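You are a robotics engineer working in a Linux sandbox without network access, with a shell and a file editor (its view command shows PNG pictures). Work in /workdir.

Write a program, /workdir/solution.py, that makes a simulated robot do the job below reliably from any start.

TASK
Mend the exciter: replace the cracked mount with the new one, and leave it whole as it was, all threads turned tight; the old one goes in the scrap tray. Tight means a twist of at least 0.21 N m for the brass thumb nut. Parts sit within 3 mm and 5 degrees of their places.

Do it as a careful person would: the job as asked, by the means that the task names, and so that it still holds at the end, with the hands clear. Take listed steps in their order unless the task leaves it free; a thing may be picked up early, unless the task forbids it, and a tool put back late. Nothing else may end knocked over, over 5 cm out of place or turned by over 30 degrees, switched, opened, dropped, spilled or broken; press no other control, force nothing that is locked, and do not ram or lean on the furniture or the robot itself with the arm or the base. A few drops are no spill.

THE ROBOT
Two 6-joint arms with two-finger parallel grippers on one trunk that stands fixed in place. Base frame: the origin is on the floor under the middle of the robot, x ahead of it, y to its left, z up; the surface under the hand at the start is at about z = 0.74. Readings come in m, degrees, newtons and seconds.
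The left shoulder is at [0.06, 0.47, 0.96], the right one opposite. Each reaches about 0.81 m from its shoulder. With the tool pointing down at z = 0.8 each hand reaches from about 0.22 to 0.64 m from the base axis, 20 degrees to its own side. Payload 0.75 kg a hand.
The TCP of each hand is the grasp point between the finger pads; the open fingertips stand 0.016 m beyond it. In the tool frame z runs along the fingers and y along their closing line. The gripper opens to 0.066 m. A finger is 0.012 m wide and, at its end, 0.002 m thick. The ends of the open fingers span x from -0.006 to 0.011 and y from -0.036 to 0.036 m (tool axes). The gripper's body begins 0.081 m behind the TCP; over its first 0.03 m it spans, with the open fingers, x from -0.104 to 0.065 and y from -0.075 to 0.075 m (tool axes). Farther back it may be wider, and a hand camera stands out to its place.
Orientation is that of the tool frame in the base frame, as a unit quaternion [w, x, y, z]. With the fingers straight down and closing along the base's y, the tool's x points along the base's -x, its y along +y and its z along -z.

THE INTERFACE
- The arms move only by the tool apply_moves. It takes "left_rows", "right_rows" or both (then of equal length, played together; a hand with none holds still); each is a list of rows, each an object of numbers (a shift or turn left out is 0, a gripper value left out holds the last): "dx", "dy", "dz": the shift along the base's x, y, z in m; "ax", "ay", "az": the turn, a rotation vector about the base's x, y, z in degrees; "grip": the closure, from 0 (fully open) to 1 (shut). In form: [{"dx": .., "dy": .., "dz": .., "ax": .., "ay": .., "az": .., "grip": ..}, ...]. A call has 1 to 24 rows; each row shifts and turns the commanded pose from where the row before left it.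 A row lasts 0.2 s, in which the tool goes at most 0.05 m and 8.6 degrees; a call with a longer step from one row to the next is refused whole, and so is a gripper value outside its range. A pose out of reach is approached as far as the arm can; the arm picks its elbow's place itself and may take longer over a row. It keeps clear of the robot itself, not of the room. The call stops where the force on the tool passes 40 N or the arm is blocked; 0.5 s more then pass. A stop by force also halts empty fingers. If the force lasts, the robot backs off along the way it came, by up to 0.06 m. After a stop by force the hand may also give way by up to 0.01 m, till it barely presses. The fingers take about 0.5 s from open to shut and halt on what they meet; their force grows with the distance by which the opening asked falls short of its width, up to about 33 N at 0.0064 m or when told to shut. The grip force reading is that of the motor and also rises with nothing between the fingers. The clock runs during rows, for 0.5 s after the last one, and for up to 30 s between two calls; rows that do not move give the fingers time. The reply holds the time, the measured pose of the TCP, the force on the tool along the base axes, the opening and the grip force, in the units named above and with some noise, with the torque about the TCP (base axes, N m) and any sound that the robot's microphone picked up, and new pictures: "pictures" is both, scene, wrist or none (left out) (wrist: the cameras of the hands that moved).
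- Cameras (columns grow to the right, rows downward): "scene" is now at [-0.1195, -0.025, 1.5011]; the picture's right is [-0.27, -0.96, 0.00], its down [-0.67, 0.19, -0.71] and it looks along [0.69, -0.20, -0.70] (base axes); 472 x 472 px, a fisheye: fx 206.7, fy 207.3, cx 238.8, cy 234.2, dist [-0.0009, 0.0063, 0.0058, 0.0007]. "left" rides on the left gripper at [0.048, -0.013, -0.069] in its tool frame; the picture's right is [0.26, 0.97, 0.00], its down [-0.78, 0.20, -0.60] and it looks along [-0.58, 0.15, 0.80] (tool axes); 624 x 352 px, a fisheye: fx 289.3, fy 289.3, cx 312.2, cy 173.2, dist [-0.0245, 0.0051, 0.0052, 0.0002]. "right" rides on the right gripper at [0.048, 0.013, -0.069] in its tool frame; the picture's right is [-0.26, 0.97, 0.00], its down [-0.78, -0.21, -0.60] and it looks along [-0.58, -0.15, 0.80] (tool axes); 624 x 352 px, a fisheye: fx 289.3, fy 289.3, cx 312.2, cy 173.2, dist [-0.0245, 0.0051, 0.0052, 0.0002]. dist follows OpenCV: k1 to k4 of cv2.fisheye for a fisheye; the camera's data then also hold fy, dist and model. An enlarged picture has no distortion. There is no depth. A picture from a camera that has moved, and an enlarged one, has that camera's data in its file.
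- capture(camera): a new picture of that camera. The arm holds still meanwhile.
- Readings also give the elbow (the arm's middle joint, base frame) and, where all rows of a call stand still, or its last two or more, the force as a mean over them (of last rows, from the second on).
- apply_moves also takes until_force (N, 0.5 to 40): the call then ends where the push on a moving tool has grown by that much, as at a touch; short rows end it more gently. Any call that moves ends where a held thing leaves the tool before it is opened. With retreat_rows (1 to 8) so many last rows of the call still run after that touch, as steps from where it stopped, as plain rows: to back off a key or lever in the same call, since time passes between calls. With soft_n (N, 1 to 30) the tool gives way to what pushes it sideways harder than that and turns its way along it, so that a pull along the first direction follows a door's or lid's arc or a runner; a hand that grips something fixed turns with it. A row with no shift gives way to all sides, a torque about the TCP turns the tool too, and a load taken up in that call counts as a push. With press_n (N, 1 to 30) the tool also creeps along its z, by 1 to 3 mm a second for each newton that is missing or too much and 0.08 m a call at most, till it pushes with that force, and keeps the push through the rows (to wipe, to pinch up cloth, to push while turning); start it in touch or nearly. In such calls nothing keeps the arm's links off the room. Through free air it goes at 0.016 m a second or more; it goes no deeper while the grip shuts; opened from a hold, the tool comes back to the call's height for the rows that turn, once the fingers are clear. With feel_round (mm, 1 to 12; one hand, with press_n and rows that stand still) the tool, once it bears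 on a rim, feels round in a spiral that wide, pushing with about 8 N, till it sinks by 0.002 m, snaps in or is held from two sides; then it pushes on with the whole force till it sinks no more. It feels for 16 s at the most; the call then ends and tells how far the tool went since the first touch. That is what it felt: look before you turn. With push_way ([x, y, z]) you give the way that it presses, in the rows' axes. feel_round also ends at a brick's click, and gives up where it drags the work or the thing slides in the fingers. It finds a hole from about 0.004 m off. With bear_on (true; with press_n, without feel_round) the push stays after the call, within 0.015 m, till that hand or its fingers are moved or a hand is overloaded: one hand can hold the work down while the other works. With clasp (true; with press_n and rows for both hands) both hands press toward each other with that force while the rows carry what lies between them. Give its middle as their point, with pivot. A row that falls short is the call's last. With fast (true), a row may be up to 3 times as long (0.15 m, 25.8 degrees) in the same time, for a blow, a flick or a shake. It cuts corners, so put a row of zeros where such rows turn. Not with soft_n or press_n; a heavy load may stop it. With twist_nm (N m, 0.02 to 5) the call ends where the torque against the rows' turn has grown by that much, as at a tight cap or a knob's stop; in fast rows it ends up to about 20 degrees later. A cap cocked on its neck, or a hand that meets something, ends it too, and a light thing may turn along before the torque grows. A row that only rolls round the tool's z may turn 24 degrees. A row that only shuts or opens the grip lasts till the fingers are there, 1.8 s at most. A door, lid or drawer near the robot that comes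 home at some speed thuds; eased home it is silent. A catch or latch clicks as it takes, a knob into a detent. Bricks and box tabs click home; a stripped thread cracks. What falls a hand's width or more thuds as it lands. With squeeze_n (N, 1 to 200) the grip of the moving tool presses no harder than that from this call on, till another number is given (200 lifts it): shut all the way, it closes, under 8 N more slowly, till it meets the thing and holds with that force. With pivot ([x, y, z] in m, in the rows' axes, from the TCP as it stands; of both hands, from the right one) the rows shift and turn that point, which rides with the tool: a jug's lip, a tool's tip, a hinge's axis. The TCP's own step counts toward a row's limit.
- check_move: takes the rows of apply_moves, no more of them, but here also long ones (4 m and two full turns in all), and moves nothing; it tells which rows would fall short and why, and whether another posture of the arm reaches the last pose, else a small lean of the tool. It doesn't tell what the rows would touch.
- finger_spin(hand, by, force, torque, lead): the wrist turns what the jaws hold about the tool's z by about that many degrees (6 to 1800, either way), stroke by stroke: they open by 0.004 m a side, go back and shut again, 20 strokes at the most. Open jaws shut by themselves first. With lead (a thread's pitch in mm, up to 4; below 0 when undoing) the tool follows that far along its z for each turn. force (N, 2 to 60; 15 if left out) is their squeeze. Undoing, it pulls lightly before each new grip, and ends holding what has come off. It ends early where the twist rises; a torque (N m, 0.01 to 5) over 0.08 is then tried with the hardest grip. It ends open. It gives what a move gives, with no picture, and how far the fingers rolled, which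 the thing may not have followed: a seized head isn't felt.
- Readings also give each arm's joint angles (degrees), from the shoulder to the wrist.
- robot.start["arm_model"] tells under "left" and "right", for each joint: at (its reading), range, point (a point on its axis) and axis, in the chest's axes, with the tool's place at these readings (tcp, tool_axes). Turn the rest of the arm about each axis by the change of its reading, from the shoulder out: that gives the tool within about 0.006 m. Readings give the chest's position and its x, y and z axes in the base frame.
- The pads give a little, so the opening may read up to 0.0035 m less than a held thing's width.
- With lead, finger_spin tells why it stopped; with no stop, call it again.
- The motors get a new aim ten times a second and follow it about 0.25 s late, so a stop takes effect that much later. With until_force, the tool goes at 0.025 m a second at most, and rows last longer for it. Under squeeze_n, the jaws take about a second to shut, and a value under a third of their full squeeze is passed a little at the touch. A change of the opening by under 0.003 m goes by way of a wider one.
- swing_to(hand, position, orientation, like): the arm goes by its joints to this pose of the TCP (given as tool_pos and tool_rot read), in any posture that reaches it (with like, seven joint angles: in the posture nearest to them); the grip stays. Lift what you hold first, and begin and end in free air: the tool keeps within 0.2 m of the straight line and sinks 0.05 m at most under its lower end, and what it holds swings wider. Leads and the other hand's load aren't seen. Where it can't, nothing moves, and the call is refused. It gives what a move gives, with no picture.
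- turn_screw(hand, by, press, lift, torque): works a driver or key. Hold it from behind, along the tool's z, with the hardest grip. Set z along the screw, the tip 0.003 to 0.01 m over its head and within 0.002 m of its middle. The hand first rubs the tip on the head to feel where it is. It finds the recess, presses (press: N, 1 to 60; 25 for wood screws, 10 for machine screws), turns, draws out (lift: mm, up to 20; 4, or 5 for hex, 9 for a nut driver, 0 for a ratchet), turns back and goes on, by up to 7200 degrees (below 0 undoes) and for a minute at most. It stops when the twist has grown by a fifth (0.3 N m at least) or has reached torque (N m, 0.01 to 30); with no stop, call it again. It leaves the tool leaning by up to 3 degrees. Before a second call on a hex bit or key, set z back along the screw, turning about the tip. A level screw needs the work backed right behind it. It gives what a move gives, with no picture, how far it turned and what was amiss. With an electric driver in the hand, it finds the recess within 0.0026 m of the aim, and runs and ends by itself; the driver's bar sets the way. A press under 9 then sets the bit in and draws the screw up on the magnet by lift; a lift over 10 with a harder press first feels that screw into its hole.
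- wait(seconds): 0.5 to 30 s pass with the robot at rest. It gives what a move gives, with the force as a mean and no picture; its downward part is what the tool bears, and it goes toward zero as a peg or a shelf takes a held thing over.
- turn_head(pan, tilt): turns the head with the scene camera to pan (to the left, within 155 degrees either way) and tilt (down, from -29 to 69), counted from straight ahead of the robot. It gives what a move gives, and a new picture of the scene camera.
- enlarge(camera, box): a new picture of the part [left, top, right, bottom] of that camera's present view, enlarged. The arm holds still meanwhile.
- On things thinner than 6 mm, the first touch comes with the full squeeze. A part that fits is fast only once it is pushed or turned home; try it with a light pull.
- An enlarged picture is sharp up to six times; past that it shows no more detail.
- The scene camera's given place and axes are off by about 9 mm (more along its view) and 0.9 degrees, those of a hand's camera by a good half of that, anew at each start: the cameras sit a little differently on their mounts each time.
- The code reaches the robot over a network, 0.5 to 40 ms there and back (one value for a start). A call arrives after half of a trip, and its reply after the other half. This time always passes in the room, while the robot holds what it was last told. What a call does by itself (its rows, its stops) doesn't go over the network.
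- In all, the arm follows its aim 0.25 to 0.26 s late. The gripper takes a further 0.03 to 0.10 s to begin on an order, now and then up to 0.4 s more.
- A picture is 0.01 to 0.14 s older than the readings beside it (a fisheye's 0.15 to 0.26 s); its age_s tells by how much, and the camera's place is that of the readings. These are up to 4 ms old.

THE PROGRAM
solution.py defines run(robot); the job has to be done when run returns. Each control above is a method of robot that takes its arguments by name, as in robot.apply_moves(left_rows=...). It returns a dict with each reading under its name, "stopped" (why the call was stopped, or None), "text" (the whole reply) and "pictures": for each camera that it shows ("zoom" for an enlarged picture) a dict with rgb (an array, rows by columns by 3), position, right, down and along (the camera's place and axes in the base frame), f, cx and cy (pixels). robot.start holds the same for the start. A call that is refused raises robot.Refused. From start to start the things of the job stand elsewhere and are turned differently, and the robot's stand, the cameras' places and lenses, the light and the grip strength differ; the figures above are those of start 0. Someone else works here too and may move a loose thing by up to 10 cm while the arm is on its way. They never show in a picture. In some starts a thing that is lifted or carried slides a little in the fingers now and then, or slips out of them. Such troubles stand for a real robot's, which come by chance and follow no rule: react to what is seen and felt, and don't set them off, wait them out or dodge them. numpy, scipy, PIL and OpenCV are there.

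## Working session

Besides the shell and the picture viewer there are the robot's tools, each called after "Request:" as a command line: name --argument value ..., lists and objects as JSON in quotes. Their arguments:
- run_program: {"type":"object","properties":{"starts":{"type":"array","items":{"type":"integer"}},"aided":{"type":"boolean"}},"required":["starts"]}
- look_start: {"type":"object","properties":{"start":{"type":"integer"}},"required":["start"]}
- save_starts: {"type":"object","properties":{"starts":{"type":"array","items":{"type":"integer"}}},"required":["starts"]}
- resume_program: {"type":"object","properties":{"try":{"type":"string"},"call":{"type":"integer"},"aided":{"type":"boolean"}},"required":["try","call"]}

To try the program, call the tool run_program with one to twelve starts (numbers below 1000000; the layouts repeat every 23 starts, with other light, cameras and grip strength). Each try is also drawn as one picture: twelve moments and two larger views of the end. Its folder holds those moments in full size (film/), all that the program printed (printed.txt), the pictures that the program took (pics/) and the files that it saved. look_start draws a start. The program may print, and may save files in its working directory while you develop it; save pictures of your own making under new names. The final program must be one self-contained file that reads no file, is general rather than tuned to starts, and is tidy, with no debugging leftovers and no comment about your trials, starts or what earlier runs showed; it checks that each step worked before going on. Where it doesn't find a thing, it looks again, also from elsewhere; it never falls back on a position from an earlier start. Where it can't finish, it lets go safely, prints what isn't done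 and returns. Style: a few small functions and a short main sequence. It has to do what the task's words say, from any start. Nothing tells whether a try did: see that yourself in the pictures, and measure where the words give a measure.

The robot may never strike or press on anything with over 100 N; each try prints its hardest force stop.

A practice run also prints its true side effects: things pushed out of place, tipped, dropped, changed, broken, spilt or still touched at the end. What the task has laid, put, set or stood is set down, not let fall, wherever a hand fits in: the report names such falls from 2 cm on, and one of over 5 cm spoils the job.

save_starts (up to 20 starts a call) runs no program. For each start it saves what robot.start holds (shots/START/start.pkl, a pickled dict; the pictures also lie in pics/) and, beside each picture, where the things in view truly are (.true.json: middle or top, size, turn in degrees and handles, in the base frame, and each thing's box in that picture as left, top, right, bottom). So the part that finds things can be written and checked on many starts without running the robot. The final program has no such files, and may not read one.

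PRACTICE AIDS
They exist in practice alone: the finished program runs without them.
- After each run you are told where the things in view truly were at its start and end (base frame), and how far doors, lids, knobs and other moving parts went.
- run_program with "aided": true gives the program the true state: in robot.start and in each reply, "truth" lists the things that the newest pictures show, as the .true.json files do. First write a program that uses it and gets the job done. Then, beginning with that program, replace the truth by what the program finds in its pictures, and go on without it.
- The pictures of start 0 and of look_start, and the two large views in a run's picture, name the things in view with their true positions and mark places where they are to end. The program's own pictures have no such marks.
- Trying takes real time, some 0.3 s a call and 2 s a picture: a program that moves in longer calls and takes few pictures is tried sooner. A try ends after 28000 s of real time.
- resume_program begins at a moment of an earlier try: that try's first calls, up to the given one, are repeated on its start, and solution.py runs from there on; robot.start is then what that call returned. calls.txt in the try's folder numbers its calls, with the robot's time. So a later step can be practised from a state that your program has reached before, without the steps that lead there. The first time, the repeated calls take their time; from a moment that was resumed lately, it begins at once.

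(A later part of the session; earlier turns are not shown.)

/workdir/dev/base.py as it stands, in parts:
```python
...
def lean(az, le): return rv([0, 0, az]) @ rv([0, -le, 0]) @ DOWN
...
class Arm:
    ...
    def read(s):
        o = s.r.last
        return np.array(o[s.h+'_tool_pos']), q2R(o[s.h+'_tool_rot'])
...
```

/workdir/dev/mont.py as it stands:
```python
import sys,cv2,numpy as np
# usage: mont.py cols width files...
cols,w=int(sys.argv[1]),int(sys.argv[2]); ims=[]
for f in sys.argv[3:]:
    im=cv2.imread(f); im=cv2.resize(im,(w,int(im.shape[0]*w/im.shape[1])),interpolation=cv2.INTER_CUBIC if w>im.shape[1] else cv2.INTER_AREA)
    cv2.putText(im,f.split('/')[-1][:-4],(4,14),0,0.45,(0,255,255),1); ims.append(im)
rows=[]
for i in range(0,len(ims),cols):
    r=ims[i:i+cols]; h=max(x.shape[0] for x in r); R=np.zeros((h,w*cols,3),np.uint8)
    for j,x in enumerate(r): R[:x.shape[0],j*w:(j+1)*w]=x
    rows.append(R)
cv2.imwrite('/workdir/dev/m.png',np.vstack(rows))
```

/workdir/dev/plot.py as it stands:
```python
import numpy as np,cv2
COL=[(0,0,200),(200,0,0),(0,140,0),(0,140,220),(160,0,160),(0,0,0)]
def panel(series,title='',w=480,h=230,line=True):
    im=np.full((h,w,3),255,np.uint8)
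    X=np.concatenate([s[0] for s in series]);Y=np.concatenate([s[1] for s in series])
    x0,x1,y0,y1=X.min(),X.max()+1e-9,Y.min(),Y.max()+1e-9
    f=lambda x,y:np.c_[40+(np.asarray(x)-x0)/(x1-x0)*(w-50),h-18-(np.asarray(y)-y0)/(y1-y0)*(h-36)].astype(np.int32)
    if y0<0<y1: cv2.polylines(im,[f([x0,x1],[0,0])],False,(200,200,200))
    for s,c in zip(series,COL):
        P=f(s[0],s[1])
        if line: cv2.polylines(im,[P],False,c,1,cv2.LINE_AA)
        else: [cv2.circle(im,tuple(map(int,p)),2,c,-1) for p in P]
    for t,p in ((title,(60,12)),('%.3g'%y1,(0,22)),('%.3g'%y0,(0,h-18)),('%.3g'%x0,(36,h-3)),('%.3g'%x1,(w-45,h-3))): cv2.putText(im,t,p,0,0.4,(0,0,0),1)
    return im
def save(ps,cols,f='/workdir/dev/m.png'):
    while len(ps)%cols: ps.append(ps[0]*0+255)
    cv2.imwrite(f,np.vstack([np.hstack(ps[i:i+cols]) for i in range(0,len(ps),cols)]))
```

View /workdir/dev/m2.png

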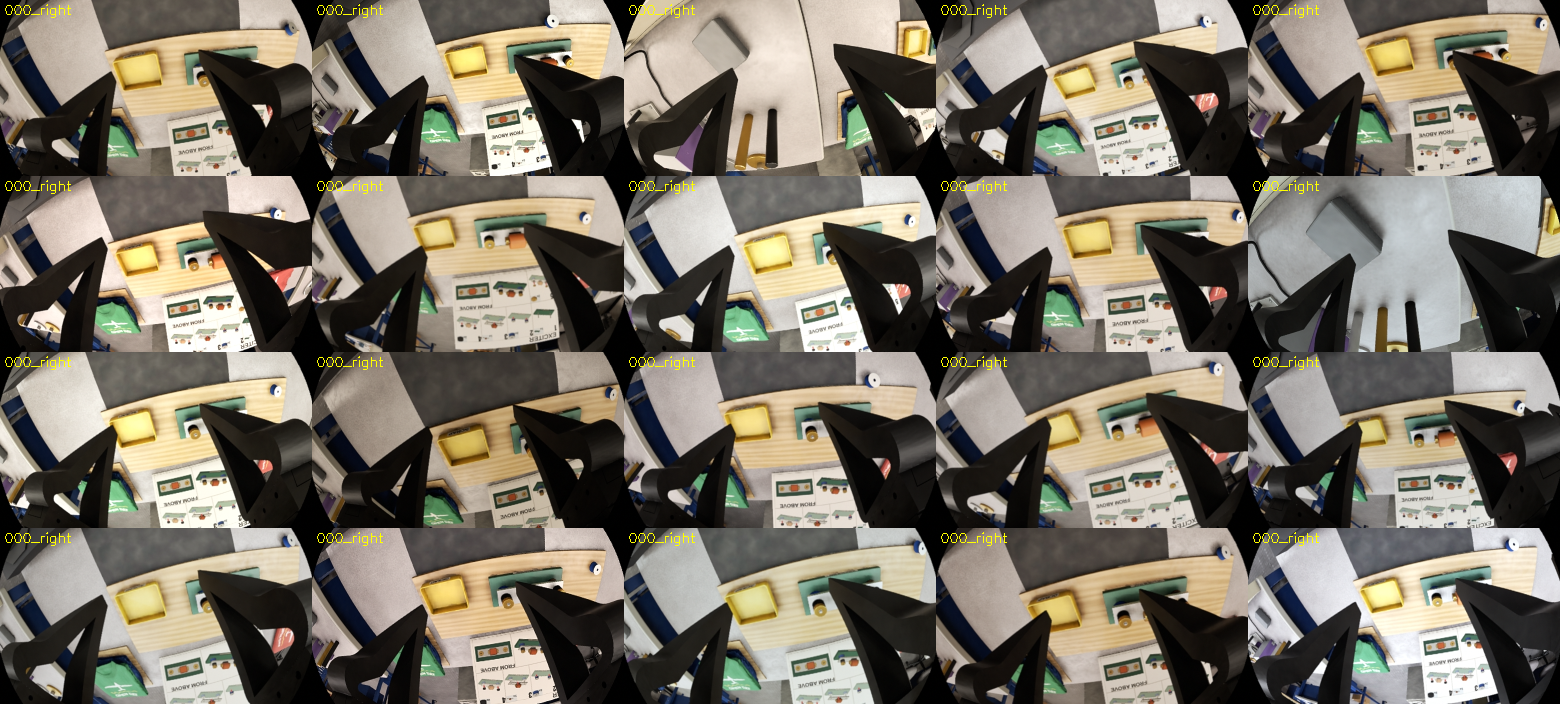

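View /workdir/dev/m.png

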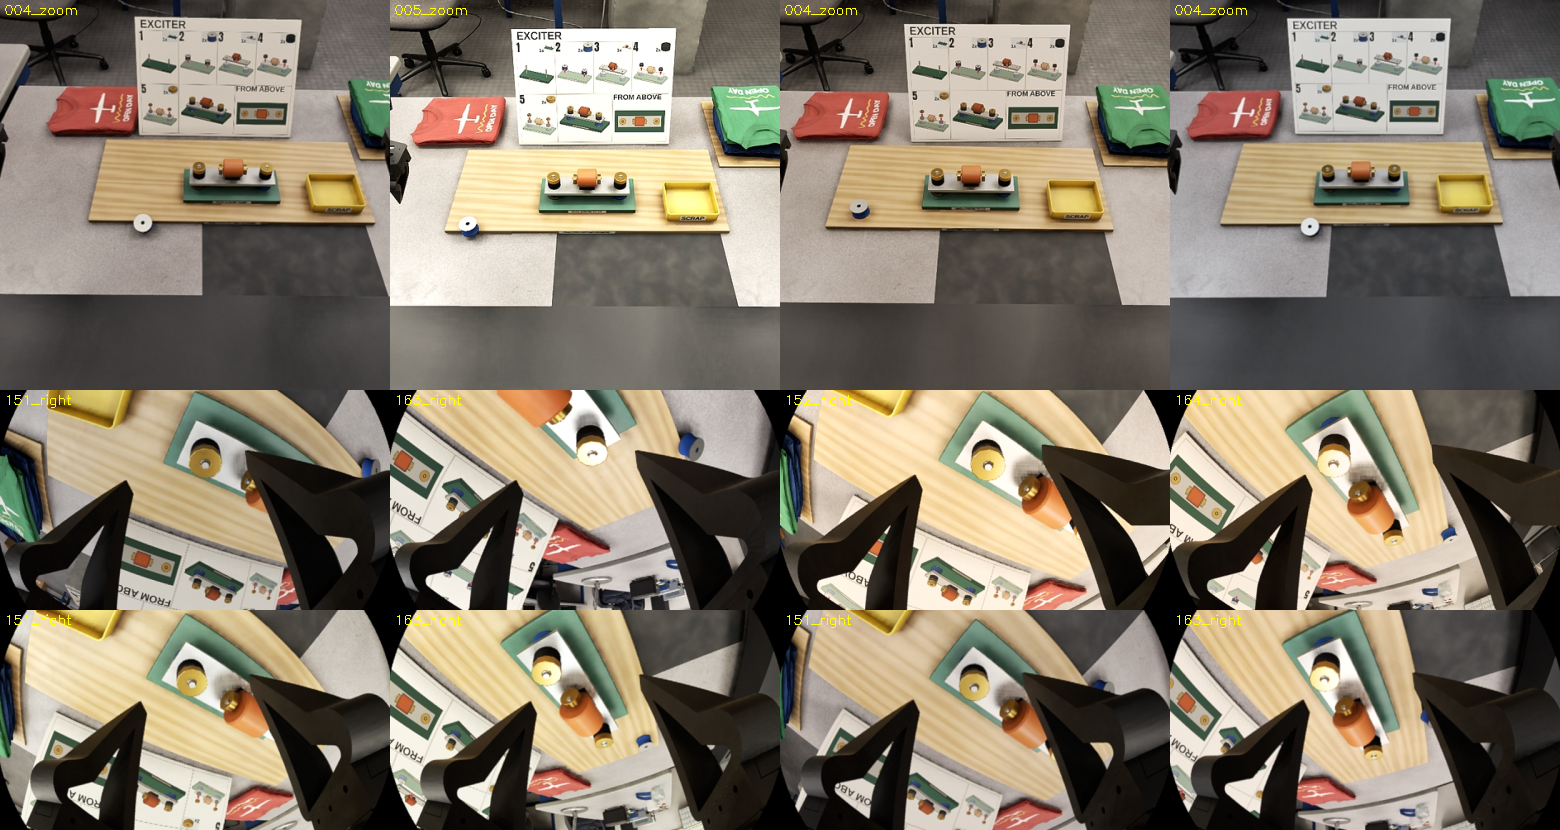

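```bash
cd /workdir
cat > dev/p1_geom.py <<'EOF'
import cv2
import numpy as np
from scipy.spatial import ConvexHull
from scipy.spatial.transform import Rotation

# ---------------------------------------------------------------- poses (4 x 4, metres and degrees)


def turn(vector):
    return Rotation.from_rotvec(vector, degrees=True).as_matrix()


def angles(matrix):
    return Rotation.from_matrix(matrix[:3, :3]).as_rotvec(degrees=True)


def pose(place=(0, 0, 0), axes=np.eye(3)):
    matrix = np.eye(4)
    matrix[:3, :3], matrix[:3, 3] = axes, place
    return matrix


def carry(frame, points):
    return np.asarray(points) @ frame[:3, :3].T + frame[:3, 3]


def nudged(frame, step):
    """The frame shifted by step[:3] and turned about its origin by step[3:], both in the outer axes."""
    return pose(frame[:3, 3] + step[:3], turn(step[3:]) @ frame[:3, :3])


def offset(frame, origin):
    """The step that takes origin to frame."""
    return np.r_[frame[:3, 3] - origin[:3, 3], angles(frame[:3, :3] @ origin[:3, :3].T)]


inv, norm = np.linalg.inv, np.linalg.norm


class Solid:
    """A convex piece of a thing, given by its corners."""

    def __init__(self, corners, drawn=True):
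        hull = ConvexHull(corners)
        self.drawn = drawn
        self.planes, face = np.unique(hull.equations.round(6) + 0.0, axis=0, return_inverse=True)
        edges = [(*np.delete(simplex, k), face[i], face[j]) for i, simplex in enumerate(hull.simplices)
                 for k, j in enumerate(hull.neighbors[i]) if face[i] < face[j]]
        edges = np.array(edges)
        self.ends, self.sides = hull.points[edges[:, :2]], edges[:, 2:]
        self.sharp = np.einsum("ij,ij->i", *self.planes[self.sides.T, :3]) < 0.8

    def outline(self, eye):
        """The edges that face the eye: the silhouette and the creases."""
        facing = (self.planes @ np.r_[eye, 1] > 0)[self.sides].sum(1)
        return self.ends[(facing == 1) | (facing == 2) & self.sharp]

    def hides(self, eye, points, skin=0.0003):
        start = self.planes @ np.r_[eye, 1] + skin
        slope = (points - eye) @ self.planes[:, :3].T
        cross = -start / np.where(np.abs(slope) < 1e-12, 1e-12, slope)
        enter = np.where(slope < 0, cross, 0).max(1)
        return enter < np.where(slope >= 0, cross, 1).min(1).clip(max=1)


def box(x, y, low, high, at=(0, 0)):
    return Solid([(at[0] + a * x / 2, at[1] + b * y / 2, z) for a in (-1, 1) for b in (-1, 1) for z in (low, high)])


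def lathe(*rings, at=(0, 0), lying=None):
    """A round solid through rings of (radius, height); lying puts its axis along y at that height."""
    spoke = np.linspace(0, 2 * np.pi, 32, endpoint=False)
    points = np.array([(at[0] + r * np.cos(a), at[1] + r * np.sin(a), h) for r, h in rings for a in spoke])
    return Solid(points if lying is None else points[:, [0, 2, 1]] + [0, 0, lying])
EOF
cat > dev/p2_view.py <<'EOF'


class View:
    """One picture, with its lens and its edges."""

    def __init__(self, picture):
        self.rgb = picture["rgb"]
        self.focal = np.array([picture["f"], picture.get("fy", picture["f"])])
        self.centre, self.dist = np.array([picture["cx"], picture["cy"]]), picture.get("dist")
        axes = np.array([picture["right"], picture["down"], picture["along"]]).T
        self.pose = pose(picture["position"], Rotation.from_matrix(axes).as_matrix())
        self.lab = cv2.cvtColor(self.rgb.astype(np.float32) / 255, cv2.COLOR_RGB2Lab)
        smooth = cv2.GaussianBlur(self.lab, (0, 0), 0.8)
        gx, gy = cv2.Sobel(smooth, -1, 1, 0, scale=0.125), cv2.Sobel(smooth, -1, 0, 1, scale=0.125)
        self.slopes = np.dstack([gx, gy])
        field = np.dstack([(gx * gx - gy * gy).sum(2), 2 * (gx * gy).sum(2)])
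        self.field = field / (norm(field, axis=2, keepdims=True) + 3.0 ** 2)

    def project(self, points):
        """Pixels of points given in the camera's frame."""
        flat, depth = points[..., :2], points[..., 2:]
        if self.dist is None:
            return flat / np.maximum(depth, 1e-4) * self.focal + self.centre
        radius = norm(flat, axis=-1, keepdims=True) + 1e-12
        theta = np.arctan2(radius, depth)
        return flat / radius * theta * np.polyval([*self.dist[::-1], 1], theta ** 2) * self.focal + self.centre

    def sample(self, image, pixels):
        pixels = np.float32(pixels)
        return cv2.remap(image, pixels[..., 0], pixels[..., 1], cv2.INTER_LINEAR)

    def contour(self, things, screens=(), spacing=3.0):
        """Points and directions along the visible edges of things, a list of (solids, frame)."""
        eye, points, ways = self.pose[:3, 3], [], []
        for solids, frame in things:
            ends = carry(frame, np.vstack([s.outline(carry(inv(frame), eye)) for s in solids if s.drawn]))
            span = ends[:, 1] - ends[:, 0]
            sight = ends.mean(1) - eye
            seen = norm(np.cross(span, sight), axis=1) / (sight ** 2).sum(1) * self.focal[0]
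            mark = np.arange(0.5, seen.sum() / spacing) * spacing
            edge = np.searchsorted(np.cumsum(seen), mark)
            points.append(ends[edge, 1] - span[edge] * ((np.cumsum(seen)[edge] - mark) / seen[edge])[:, None])
            ways.append(span[edge] / norm(span[edge], axis=1, keepdims=True))
        points, ways = np.vstack(points), np.vstack(ways)
        local = carry(inv(self.pose), points)
        pixels = self.project(local)
        keep = (pixels > 3).all(1) & (pixels < np.array(self.rgb.shape[1::-1]) - 4).all(1)
        keep &= local[:, 2] > 0.5 * norm(local, axis=1)
        points, ways = points[keep], ways[keep]
        for solids, frame in [*things, *screens]:
            back = inv(frame)
            for solid in solids:
                keep = ~solid.hides(carry(back, eye), carry(back, points))
                points, ways = points[keep], ways[keep]
        return points, ways

    def flow(self, points, ways, pivot):
        """Pixels of edge points, the edges' normals, and how the pixels move with a step about the pivot."""
        back = inv(self.pose)
        pixels = self.project(carry(back, points))
        shift = np.stack([self.project(carry(back, points + 1e-5 * e)) - pixels for e in np.eye(3)], -1) / 1e-5
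        along = np.einsum("nij,nj->ni", shift, ways)
        normals = along[:, ::-1] * [1, -1] / norm(along, axis=1, keepdims=True)
        return pixels, normals, np.concatenate([shift, np.radians(np.cross((points - pivot)[:, None], shift))], 2)

    def search(self, pixels, normals, motion, spread):
        """The step, within about spread, that lays most of the contour on edges."""
        rng = np.random.default_rng(0)
        double = np.c_[normals[:, 0] ** 2 - normals[:, 1] ** 2, 2 * normals.prod(1)]
        motion = motion @ spread
        steps = rng.normal(size=(3000, 6))
        steps[0] = 0
        across = np.einsum("ni,nij->nj", normals, motion)
        reach = np.sqrt((across ** 2).sum(1).mean())
        blur = max(reach / 3, 1.5)
        while True:
            field = cv2.GaussianBlur(self.field, (0, 0), blur)
            shape = np.linalg.cholesky(inv(across.T @ across / len(across) / blur ** 2 + 4 * np.eye(6)))
            for _ in range(4):
                found = self.sample(field, pixels + (steps @ motion.reshape(-1, 6).T).reshape(len(steps), -1, 2))
                score = found.reshape(len(steps), -1) @ double.ravel() / len(pixels) * (1 - 0.01 * (steps ** 2).sum(1))
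                best = steps[np.argsort(-score)[:60]]
                steps = np.vstack([best, np.repeat(best, 10, 0) + rng.normal(size=(600, 6)) @ shape.T * 0.5])
            if blur <= 1.5:
                return spread @ best[0]
            blur = max(blur / 1.7, 1.5)

    def nearest_edges(self, pixels, normals, reach):
        """How far along each normal the nearest clear edge lies, and how clear it is (0 to 1)."""
        marks = np.arange(-reach - 1, reach + 1.1, 0.5)
        line = pixels[:, None] + marks[:, None] * normals[:, None]
        slope = sum(self.sample(self.slopes[..., 3 * k:3 * k + 3], line) * normals[:, None, None, k] for k in (0, 1))
        size = norm(slope, axis=2)
        left, middle, right = size[:, :-2], size[:, 1:-1], size[:, 2:]
        merit = np.sqrt(middle) * ((middle > left) & (middle >= right)) * np.exp(-(marks[1:-1] / reach) ** 2)
        rows, peak = np.arange(len(pixels)), merit.argmax(1)
        left, middle, right = left[rows, peak], middle[rows, peak], right[rows, peak]
        finer = 0.25 * (right - left) / np.maximum(2 * middle - left - right, 1e-6)
        return marks[peak + 1] + finer.clip(-0.3, 0.3), (merit.max(1) > 0) * middle ** 2 / (middle ** 2 + 1.5 ** 2)

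    def fit(self, things, frame, spread, screens=()):
        """Where things that ride on one frame are: the frame, its covariance and the share of matching edges.

        The frame is sought within spread: six standard deviations, or a matrix of them.
        """
        spread = np.diag(spread) if np.ndim(spread) == 1 else spread
        guess, information, share = frame, inv(spread @ spread.T), 0.0
        prior = information
        for reach in (None, None, 4, 3, 2, 2):
            points, ways = self.contour([(solids, frame @ place) for solids, place in things], screens)
            if len(points) < 12:
                return guess, inv(prior), 0.0
            pixels, normals, motion = self.flow(points, ways, frame[:3, 3])
            if reach is None:
                some = slice(None, None, len(points) // 300 + 1)
                width = spread if frame is guess else spread / 4
                frame = nudged(frame, self.search(pixels[some], normals[some], motion[some], width))
                continue
            miss, clear = self.nearest_edges(pixels, normals, reach)
            across, step = np.einsum("ni,nij->nj", normals, motion), np.zeros(6)
            for _ in range(6):
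                match = clear / (1 + ((miss - across @ step) / (0.3 * reach)) ** 2) ** 2
                information = across.T * (0.5 * match) @ across + prior
                step = np.linalg.solve(information, across.T @ (0.5 * match * miss) - prior @ offset(frame, guess))
            frame, share = nudged(frame, step), np.mean(clear * (np.abs(miss - across @ step) < 1))
        return frame, inv(information), share
EOF
cat > dev/vt.py <<'EOF'
# offline helpers
import json, glob, pickle, time, os
for f in ('p1_geom.py','p2_view.py'): exec(open('/workdir/dev/'+f).read())
np.set_printoptions(precision=4, suppress=True, linewidth=170)
def load(f):
    p=json.load(open(f[:-4]+'.json')); p['rgb']=cv2.imread(f)[...,::-1].copy(); return p
def draw(v, things, screens=(), k=2, col=(0,0,255), im=None):
    if im is None: im=cv2.resize(v.rgb[...,::-1],None,fx=k,fy=k,interpolation=cv2.INTER_CUBIC)
    P,_=v.contour(things,screens,spacing=2.0)
    for u in v.project(carry(inv(v.pose),P)): cv2.circle(im,tuple(int(x) for x in ((u+.5)*k-.5)*16),12,col,-1,cv2.LINE_AA,4)
    return im
def grid(ims,cols,f='/workdir/dev/m.png',w=None):
    if w: ims=[cv2.resize(i,(w,int(i.shape[0]*w/i.shape[1])),interpolation=cv2.INTER_AREA) for i in ims]
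    H=max(i.shape[0] for i in ims);W=max(i.shape[1] for i in ims)
    out=np.zeros((H*-(-len(ims)//cols),W*cols,3),np.uint8)
    for n,i in enumerate(ims): out[n//cols*H:n//cols*H+i.shape[0],n%cols*W:n%cols*W+i.shape[1]]=i
    cv2.imwrite(f,out)
EOF
cd dev; python3 -c "
from vt import *
ims=[]
for h in ('right','left'):
  fs=sorted(glob.glob('../runs/007_start0/pics/*zoom.png')); f=fs[1 if h=='right' else 2]; print(f,{k:v for k,v in load(f).items() if k!='rgb'})
  im=cv2.imread(f); ims.append((255*(im/255.)**0.55).astype(np.uint8))
grid(ims,2)
print(sorted(os.listdir('../runs/007_start0/pics'))[1::2])
"
```

```text
../runs/007_start0/pics/188_zoom.png {'position': [0.3132, -0.2905, 0.9468], 'right': [0.2513, 0.9673, 0.0332], 'down': [0.6721, -0.1991, 0.7131], 'along': [0.6965, -0.157, -0.7002], 'f': 373.0, 'cx': 312.4, 'cy': 307.3, 'age_s': 0.181}
../runs/007_start0/pics/243_zoom.png {'position': [0.3131, 0.1229, 0.9414], 'right': [-0.2496, 0.9678, -0.0323], 'down': [0.6671, 0.1961, 0.7188], 'along': [0.702, 0.1579, -0.6944], 'f': 373.0, 'cx': 312.4, 'cy': 307.3, 'age_s': 0.192}
['000_left.png', '000_right.png', '000_scene.png', '003_scene.png', '004_zoom.png', '149_right.png', '151_right.png', '154_right.png', '156_right.png', '158_right.png', '161_right.png', '163_right.png', '165_right.png', '167_right.png', '170_right.png', '172_right.png', '174_right.png', '176_right.png', '178_right.png', '181_right.png', '183_right.png', '187_right.png', '188_zoom.png', '192_right.png', '195_right.png', '198_right.png', '201_right.png', '205_left.png', '207_left.png', '209_left.png', '211_left.png', '213_left.png', '216_left.png', '218_left.png', '220_left.png', '222_left.png', '224_left.png', '226_left.png', '229_left.png', '231_left.png', '233_left.png', '235_left.png', '237_left.png',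 '242_left.png', '243_zoom.png', '246_left.png', '249_left.png', '252_left.png', '255_left.png']
```

View /workdir/dev/m.png

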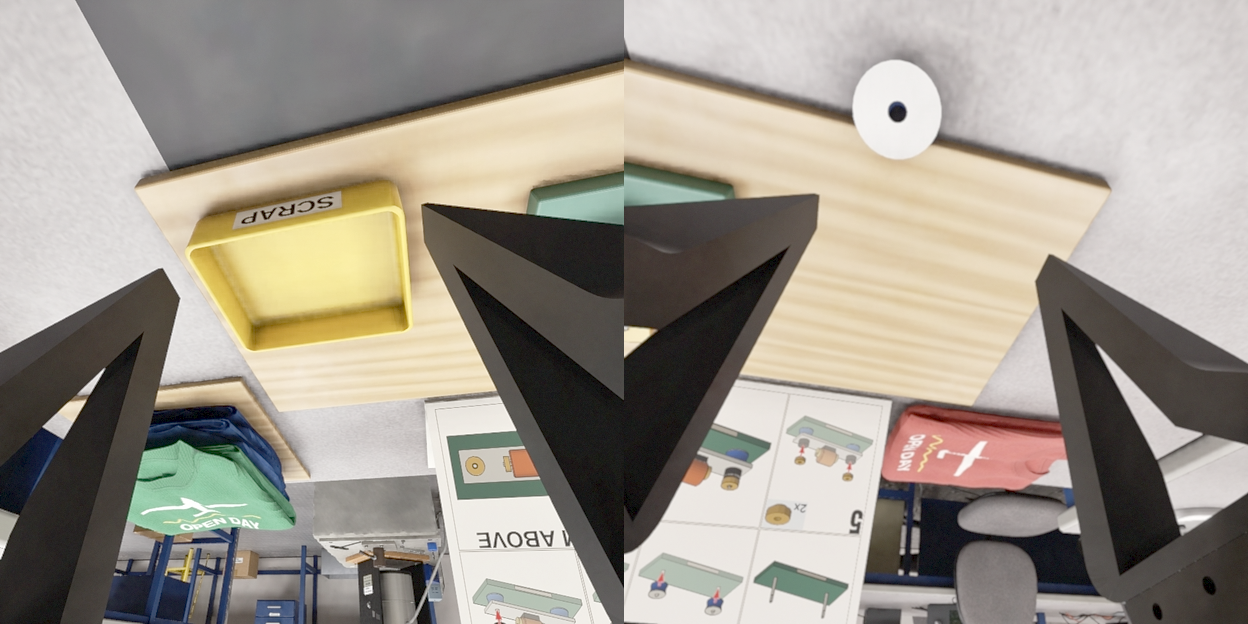

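```bash
cd /workdir/dev; cat >> vt.py <<'EOF'
def q2R(q): return Rotation.from_quat([q[1],q[2],q[3],q[0]]).as_matrix()
def toolpose(o,h): return pose(o[h+'_tool_pos'], q2R(o[h+'_tool_rot']))
def piclog(run):
    """[(file, camera, last readings)] for pictures of a run"""
    log=pickle.load(open(run+'/log.pkl','rb')); files=sorted(f for f in glob.glob(run+'/pics/*.png') if not os.path.basename(f).startswith('000')); out=[]; last=None; i=0
    for name,kw,o in log:
        if 'left_tool_pos' in o: last=o
        for c in sorted(o['pictures']):
            out.append((files[i],kw.get('camera',c),last)); i+=1
    assert i==len(files)
    return out
EOF
python3 -c "
from vt import *
L=piclog('../runs/007_start0')
for f,c,o in L:
    if 'zoom' in f and c!='scene':
        v=View(load(f)); M=inv(toolpose(o,c))@v.pose; print(c,M)
        pts={'right':[(-1,[(163,268),(180,299),(97,624),(0,397),(143,333)]),(1,[(423,204),(424,239),(624,590),(455,265),(606,296),(624,228)])],'left':[(1,[(427,255),(412,279),(468,582)]),(-1,[(194,197),(194,224),(35,521)])]}[c]
        for s,P in pts:
            for u in P:
                d=M[:3,:3]@np.r_[(np.array(u)-v.centre)/v.focal,1]; t=(s*0.033-M[1,3])/d[1]; print(s,u,(M[:3,3]+t*d)*1e3)
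# nominal mounts over starts
for h in ('left','right'):
  for s in range(0,20,4):
    d=pickle.load(open(f'../shots/{s}/start.pkl','rb')); p=d['pictures'][h]; M=inv(toolpose(d,h))@View(p).pose; print(h,s,M[:3,3]*1e3,angles(M),p['f'],p['cx'],p['cy'],p['dist'])
"
```

```text
right [[-0.2539 -0.776  -0.5774  0.0467]
 [ 0.9672 -0.203  -0.1524  0.0124]
 [ 0.001  -0.5972  0.8021 -0.0694]
 [ 0.      0.      0.      1.    ]]
-1 (163, 268) [ 12.1536 -33.       6.3338]
-1 (180, 299) [  3.2118 -33.       5.9442]
-1 (97, 624) [ -9.3497 -33.     -54.2566]
-1 (0, 397) [ 21.9037 -33.     -39.8651]
-1 (143, 333) [  8.0074 -33.     -12.3798]
1 (423, 204) [-0.6426 33.     35.1706]
1 (424, 239) [-13.8041  33.      38.4268]
1 (624, 590) [ -9.8862  33.     -55.0109]
1 (455, 265) [-3.5849 33.      5.1598]
1 (606, 296) [ 21.4234  33.     -41.9024]
1 (624, 228) [ 28.254   33.     -41.9846]
left [[ 0.2562 -0.7757 -0.5767  0.0478]
 [ 0.9666  0.2055  0.1529 -0.0122]
 [-0.0001 -0.5967  0.8025 -0.0692]
 [ 0.      0.      0.      1.    ]]
1 (427, 255) [ 6.0302 33.     25.8584]
1 (412, 279) [-3.5545 33.     27.6379]
1 (468, 582) [-18.6802  33.     -46.0077]
-1 (194, 197) [  6.1739 -33.      25.8338]
-1 (194, 224) [ -2.78   -33.      28.4051]
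-1 (35, 521) [ -8.5506 -33.     -47.7626]
left 0 [ 47.5534 -12.1083 -69.0463] [-31.216  -23.9579  72.4399] 289.3 312.2 173.2 [-0.0245  0.0051  0.0052  0.0002]
left 4 [ 47.5911 -12.4395 -69.317 ] [-31.1863 -23.8802  72.381 ] 289.3 312.2 173.2 [-0.0245  0.0051  0.0052  0.0002]
left 8 [ 47.5668 -12.9786 -69.1065] [-31.1581 -24.0023  72.4881] 289.3 312.2 173.2 [-0.0245  0.0051  0.0052  0.0002]
left 12 [ 48.2327 -12.4775 -69.5921] [-31.0113 -24.003   72.3834] 289.3 312.2 173.2 [-0.0245  0.0051  0.0052  0.0002]
left 16 [ 47.7875 -13.3806 -68.9957] [-31.3156 -23.922   72.5125] 289.3 312.2 173.2 [-0.0245  0.0051  0.0052  0.0002]
right 0 [ 46.8365  12.5716 -70.1039] [-25.7225 -33.3252 100.7915] 289.3 312.2 173.2 [-0.0245  0.0051  0.0052  0.0002]
right 4 [ 46.9937  12.0359 -69.6174] [-25.6546 -33.3929 100.7607] 289.3 312.2 173.2 [-0.0245  0.0051  0.0052  0.0002]
right 8 [ 48.9341  12.0987 -69.7347] [-25.7586 -33.4112 100.8684] 289.3 312.2 173.2 [-0.0245  0.0051  0.0052  0.0002]
right 12 [ 47.6289  13.5202 -69.5165] [-25.6794 -33.3657 100.8078] 289.3 312.2 173.2 [-0.0245  0.0051  0.0052  0.0002]
right 16 [ 48.6831  11.9658 -69.6621] [-25.8555 -33.3545 100.7986] 289.3 312.2 173.2 [-0.0245  0.0051  0.0052  0.0002]
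```

```bash
cd /workdir/dev; cat >> vt.py <<'EOF'
from scipy.spatial import cKDTree
def refine(build, g, sg, items, iters=3, reach=2, verbose=True, refit=True):
    """items: dicts with view, frame, guess, spread, screens, arg. build(g,arg)->things. shared geometry g with prior sd sg"""
    g=np.array(g,float); g0=g.copy(); sg=np.array(sg,float)
    for it in range(iters):
        H=np.diag(1/sg**2); b=(g0-g)/sg**2; rs=[]; back=[]
        built={}
        def B(j,arg):
            if (j,arg) not in built: built[j,arg]=build(g+(np.eye(len(g))[j]*1e-4 if j>=0 else 0),arg)
            return built[j,arg]
        for I in items:
            v=I['view']; W=lambda j:[(s,I['frame']@p) for s,p in B(j,I.get('arg'))]
            P,T=v.contour(W(-1),I.get('screens',()))
            px,n,mo=v.flow(P,T,I['frame'][:3,3]); miss,clear=v.nearest_edges(px,n,reach)
            A=np.einsum('ni,nij->nj',n,mo); G=np.zeros((len(px),len(g)))
            for j in range(len(g)):
                P2,T2=v.contour(W(j),(),spacing=0.7); px2,n2,_=v.flow(P2,T2,I['frame'][:3,3]); d,k=cKDTree(P2).query(P)
                ok=(d<0.003)&(np.abs((T2[k]*T).sum(1))>0.97); dd=P2[k]-P; dd-=(dd*T2[k]).sum(1)[:,None]*T2[k]
                G[:,j]=ok*(A[:,:3]*dd).sum(1)/1e-4*(norm(dd,axis=1)<3e-4)
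            w=0.5*clear/(1+(miss/(0.4*reach))**2)**2
            Pi=np.diag(1/np.array(I['spread'])**2); Hp=A.T*w@A+Pi; bp=A.T@(w*miss)-Pi@offset(I['frame'],I['guess']); C=G.T*w@A
            H+=G.T*w@G-C@np.linalg.solve(Hp,C.T); b+=G.T@(w*miss)-C@np.linalg.solve(Hp,bp); back.append((Hp,bp,C)); rs.append(np.mean(clear*(np.abs(miss)<0.7)))
        dg=np.linalg.solve(H,b); g+=dg
        for I,(Hp,bp,C) in zip(items,back): I['frame']=nudged(I['frame'],np.linalg.solve(Hp,bp-C.T@dg))
        if verbose: print(it,'share %.3f'%np.mean(rs),(g*1e3).round(2))
    if verbose: print('sd',(np.sqrt(np.diag(inv(H)))*1e3).round(2))
    return g
EOF
cat > t1.py <<'EOF'
from vt import *
def build(g,gap):
    xa,xb,xA,xB,t,T,xO,yi,zt,xo=g
    c=np.array([(xa,0,zt),(xb,0,zt),(xa,t,zt),(xo,t,zt),(xA,yi,-.03),(xB,yi,-.03),(xA,T,-.03),(xO,T,-.03)])
    return [([Solid(c)],pose((0,gap/2,0))),([Solid(c*[1,-1,1])],pose((0,-gap/2,0)))]
g=np.array([-4,5.5,-10,21,1.5,12,21,0,16,5.5])*1e-3
items=[];ims=[]
for s in (0,3,11,13):
  L=piclog(f'../runs/007_start{s}')
  for h in ('right','left'):
    Ls=[x for x in L if x[1]==h][-6:]
    for f,c,o in Ls[:2]:
        v=View(load(f)); T=toolpose(o,h); gap=o[h+'_finger_gap']
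        sp=[.004,.004,.004,.6,.6,.6]
        t=time.time(); F,C,sh=v.fit(build(g,gap),T,sp); print(s,h,(inv(T)@F)[:3,3]*1e3,angles(inv(T)@F),sh,time.time()-t)
        if 'zoom' not in f: ims.append(draw(v,[(a,F@b) for a,b in build(g,gap)],k=1))
grid(ims[:6],2)
EOF
python3 t1.py
```

```text
0 right [ 2.7083 -4.1245 -1.3987] [0.3267 0.1955 0.2437] 0.20061014594034002 0.4427978992462158
0 right [ 2.7145 -4.1333 -1.501 ] [ 1.3984 -0.0788  0.2454] 0.2502275558927269 0.43437957763671875
0 left [ 0.1268 -0.7352 11.465 ] [-0.6624  0.0303  0.2635] 0.27680420636014874 0.21172356605529785
0 left [-0.1826 -0.6297 12.6001] [-0.7579 -0.2833  0.3945] 0.2343228067713737 0.3042473793029785
3 right [ 5.4982  3.9982 -4.7437] [0.0835 0.2995 0.2882] 0.29234061758939023 0.15827679634094238
3 right [ 5.2979  4.1667 -4.3675] [0.0728 0.3345 0.4829] 0.28124688071193116 0.34091854095458984
3 left [-1.4981  1.7664  4.6358] [-0.8498  0.0363  0.264 ] 0.2481089722796944 0.18776464462280273
3 left [-0.538   2.2135  7.9387] [-1.0827  0.0943  0.4069] 0.24432794870908034 0.35201478004455566
11 right [-4.3723 -0.1597  4.9544] [ 0.2605  0.3721 -0.2821] 0.22707849868048188 0.21352577209472656
11 right [-4.5905 -0.5264  6.3798] [ 0.6461  2.3792 -0.558 ] 0.36462909562090495 0.33074140548706055
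11 left [ 1.0251 -1.274  -2.8011] [-0.9817  0.8653  0.2249] 0.32667513099716927 0.24430179595947266
11 left [ 0.9507 -1.17   -2.5494] [-1.2078  1.0987  0.0863] 0.34790404968751787 0.4040510654449463
13 right [ 1.4968 -3.5276  4.8713] [ 0.4409  0.1204 -0.3518] 0.2181360306627811 0.2250516414642334
13 right [ 0.8012 -3.3075  5.7161] [ 1.331  -0.4684  0.0391] 0.22218198912067721 0.41028714179992676
13 left [ 9.9443 -2.409  -6.6229] [0.1196 0.4674 0.382 ] 0.293422232209393 0.25919437408447266
13 left [ 9.9979 -2.1363 -6.8849] [0.1641 0.4745 0.5977] 0.2825017323179183 0.27845096588134766
```

View /workdir/dev/m.png

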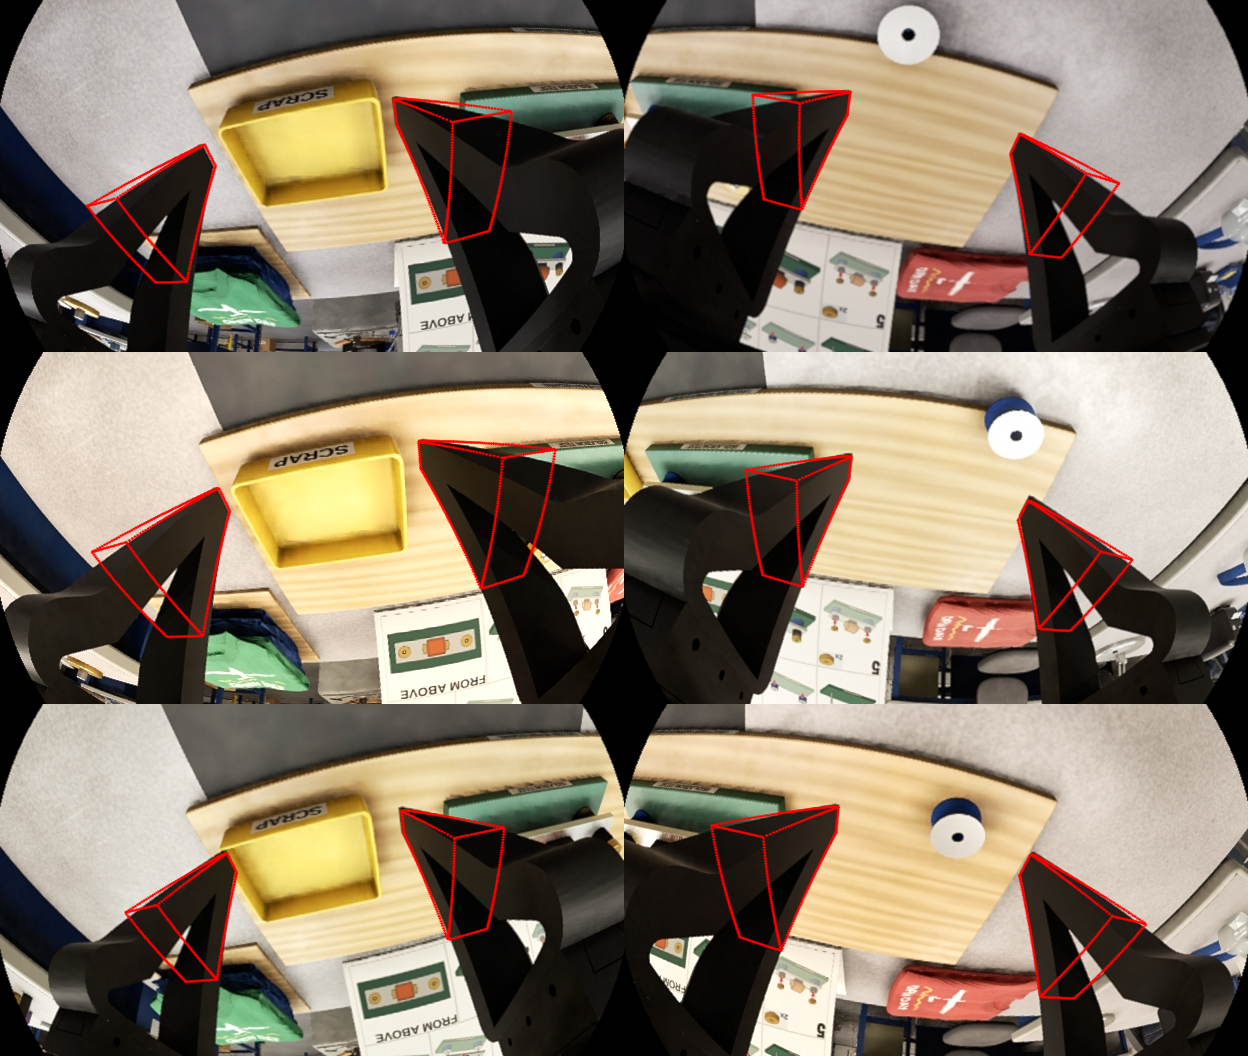

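```bash
cd /workdir/dev; python3 - <<'EOF'
import re
s=open('vt.py').read()
s=s.replace("""            Pi=np.diag(1/np.array(I['spread'])**2); Hp=A.T*w@A+Pi; bp=A.T@(w*miss)-Pi@offset(I['frame'],I['guess']); C=G.T*w@A
            H+=G.T*w@G-C@np.linalg.solve(Hp,C.T); b+=G.T@(w*miss)-C@np.linalg.solve(Hp,bp); back.append((Hp,bp,C)); rs.append(np.mean(clear*(np.abs(miss)<0.7)))
        dg=np.linalg.solve(H,b); g+=dg
        for I,(Hp,bp,C) in zip(items,back): I['frame']=nudged(I['frame'],np.linalg.solve(Hp,bp-C.T@dg))
""","""            key=I.get('group',id(I))
            if key not in back:
                Pi=np.diag(1/np.array(I['spread'])**2); back[key]=[Pi,-Pi@offset(I['frame'],I['guess']),0]
            K=back[key]; K[0]=K[0]+A.T*w@A; K[1]=K[1]+A.T@(w*miss); K[2]=K[2]+G.T*w@A
            H+=G.T*w@G; b+=G.T@(w*miss); rs.append(np.mean(clear*(np.abs(miss)<0.7)))
        for Hp,bp,C in back.values(): H-=C@np.linalg.solve(Hp,C.T); b-=C@np.linalg.solve(Hp,bp)
        dg=np.linalg.solve(H,b); g+=dg
        for I in items:
            Hp,bp,C=back[I.get('group',id(I))]; I['frame']=nudged(I['frame'],np.linalg.solve(Hp,bp-C.T@dg))
""").replace("back=[]","back={}")
open('vt.py','w').write(s)
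EOF
cat > t1.py <<'EOF'
from vt import *
def build(g,gap):
    xa,xb,xA,xB,t,T,xO,yi,zt,xo,yt=g
    c=np.array([(xa,yt,zt),(xb,yt,zt),(xa,t,zt),(xo,t,zt),(xA,yi,-.03),(xB,yi,-.03),(xA,T,-.03),(xO,T,-.03)])
    r=np.array([(x,y,z) for z,xs,ys in((-.027,(-.011,.022),(-.001,.013)),(-.05,(-.014,.034),(-.001,.022)),(-.08,(-.016,.034),(-.001,.022))) for x in xs for y in ys])
    return [([Solid(c*[1,s,1]),Solid(r*[1,s,1],False)],pose((0,s*gap/2,0))) for s in (1,-1)]
g=np.array([-4,5.5,-10,18,1.5,10,18,0,16,5.5,0])*1e-3
items=[];ims=[]; sp=[.004,.004,.005,.5,.5,.5]
def add(pic,M,gap,key,F=None):
    v=View(pic); v.pose=M
    if F is None: F,C,sh=v.fit(build(g,gap),np.eye(4),sp)
    items.append(dict(view=v,frame=F,guess=np.eye(4),spread=sp,arg=gap,group=key)); return F
for s in (0,3,11,13):
  L=piclog(f'../runs/007_start{s}')
  for h in ('right','left'):
    Ls=[x for x in L if x[1]==h][-6:]; F=None; M=inv(toolpose(Ls[0][2],h))@View(load(Ls[0][0])).pose
    for f,c,o in Ls[:5]: F=add(load(f),M,o[h+'_finger_gap'],(s,h),F)
for s in [1,2,4,5,6,7,8,9,10,12,14,15,16,17,18,19,23,24,25,33,35,46,47]:
  d=pickle.load(open(f'../shots/{s}/start.pkl','rb'))
  for h in ('right','left'): add(d['pictures'][h],inv(toolpose(d,h))@View(d['pictures'][h]).pose,0.066,(s,h))
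sg=[.003]*8+[.003,.003,.001]
g=refine(build,g,sg,items,iters=4,reach=4)
g=refine(build,g,sg,items,iters=4,reach=2)
O=np.array([offset(I['frame'],np.eye(4)) for I in items[40:]+items[:40:5]])*[1e3,1e3,1e3,1,1,1]; print(O.mean(0),O.std(0),np.abs(O).max(0))
grid([draw(I['view'],[(a,I['frame']@b) for a,b in build(g,I['arg'])],k=1) for I in [items[i] for i in (1,6,3,9)]],2)
EOF
time python3 t1.py
```

```text
Traceback (most recent call last):
  File "/workdir/dev/t1.py", line 22, in <module>
    g=refine(build,g,sg,items,iters=4,reach=4)
  File "/workdir/dev/vt.py", line 42, in refine
    px,n,mo=v.flow(P,T,I['frame'][:3,3]); miss,clear=v.nearest_edges(px,n,reach)
                                                     ~~~~~~~~~~~~~~~^^^^^^^^^^^^
  File "<string>", line 92, in nearest_edges
  File "<string>", line 92, in <genexpr>
  File "<string>", line 30, in sample
cv2.error: OpenCV(4.12.0) /io/opencv/modules/imgproc/src/imgwarp.cpp:1703: error: (-215:Assertion failed) !_map1.empty() in function 'remap'


real	0m25.822s
user	0m33.652s
sys	0m8.228s
```

View /workdir/dev/m.png

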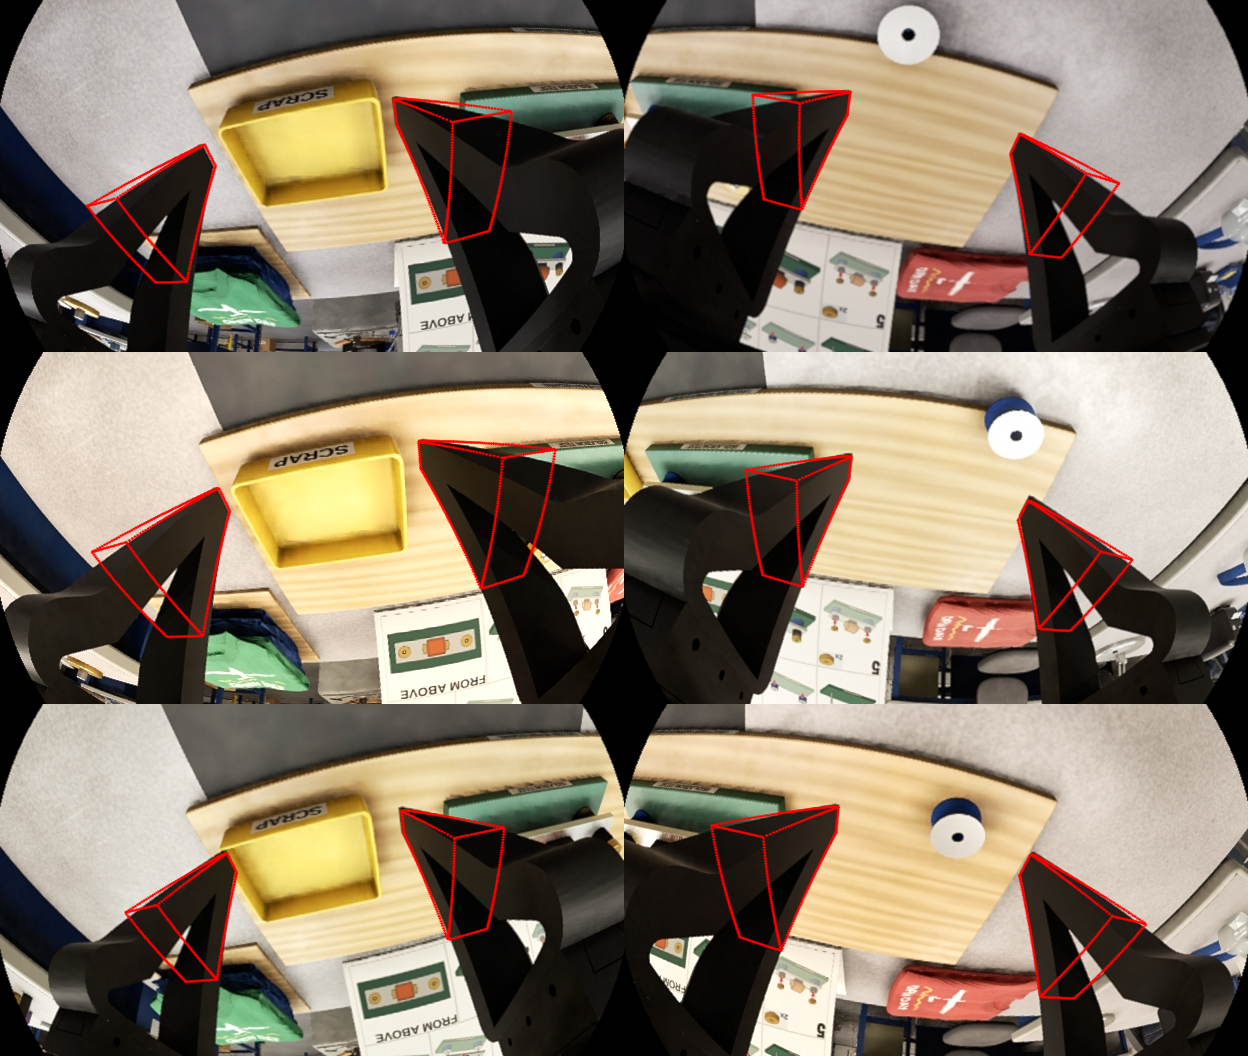

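```bash
cd /workdir/dev; sed -i 's/            px,n,mo=v.flow(P,T,I\[.frame.\]\[:3,3\]); miss/            if len(P)<5: continue\n&/' vt.py; sed -i 's/Ls\[:5\]/Ls[:4]/; s/items\[40:\]+items\[:40:5\]/items[32:]+items[:32:4]/; s/(1,6,3,9)/(1,5,3,7)/' t1.py; export OMP_NUM_THREADS=1 OPENBLAS_NUM_THREADS=1; time python3 t1.py
```

```text
0 share 0.453 [ -4.04   5.97 -14.99  16.51   1.65  16.96  16.16   2.14  15.78   5.56  -0.11]
1 share 0.578 [ -3.98   6.27 -18.51  15.44   2.11  20.64  15.25   3.72  15.4    5.68  -0.02]
2 share 0.732 [ -3.85   6.48 -19.13  15.12   2.15  20.98  15.23   4.1   15.02   5.9    0.08]
3 share 0.788 [ -3.66   6.68 -19.18  15.09   2.19  20.79  15.39   4.23  14.8    6.09   0.09]
sd [0.09 0.08 0.14 0.11 0.21 0.39 0.15 0.07 0.13 0.11 0.04]
0 share 0.798 [ -3.54   6.75 -19.16  15.15   2.19  20.7   15.53   4.29  14.75   6.22   0.09]
1 share 0.801 [ -3.45   6.8  -19.14  15.21   2.21  20.66  15.62   4.33  14.74   6.29   0.09]
2 share 0.803 [ -3.37   6.86 -19.06  15.29   2.21  20.57  15.74   4.33  14.73   6.37   0.09]
3 share 0.804 [ -3.3    6.92 -19.06  15.32   2.18  20.75  15.72   4.36  14.7    6.45   0.08]
sd [0.09 0.09 0.15 0.1  0.19 0.36 0.13 0.08 0.15 0.1  0.04]
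[ 1.0765  0.0811  0.9764  0.0578 -0.0119  0.0136] [5.1311 2.9089 5.8131 0.2607 0.2065 0.3111] [15.888   7.6203 12.9807  0.6274  0.7513  0.9606]
real	0m57.951s
user	0m53.995s
sys	0m5.297s
```

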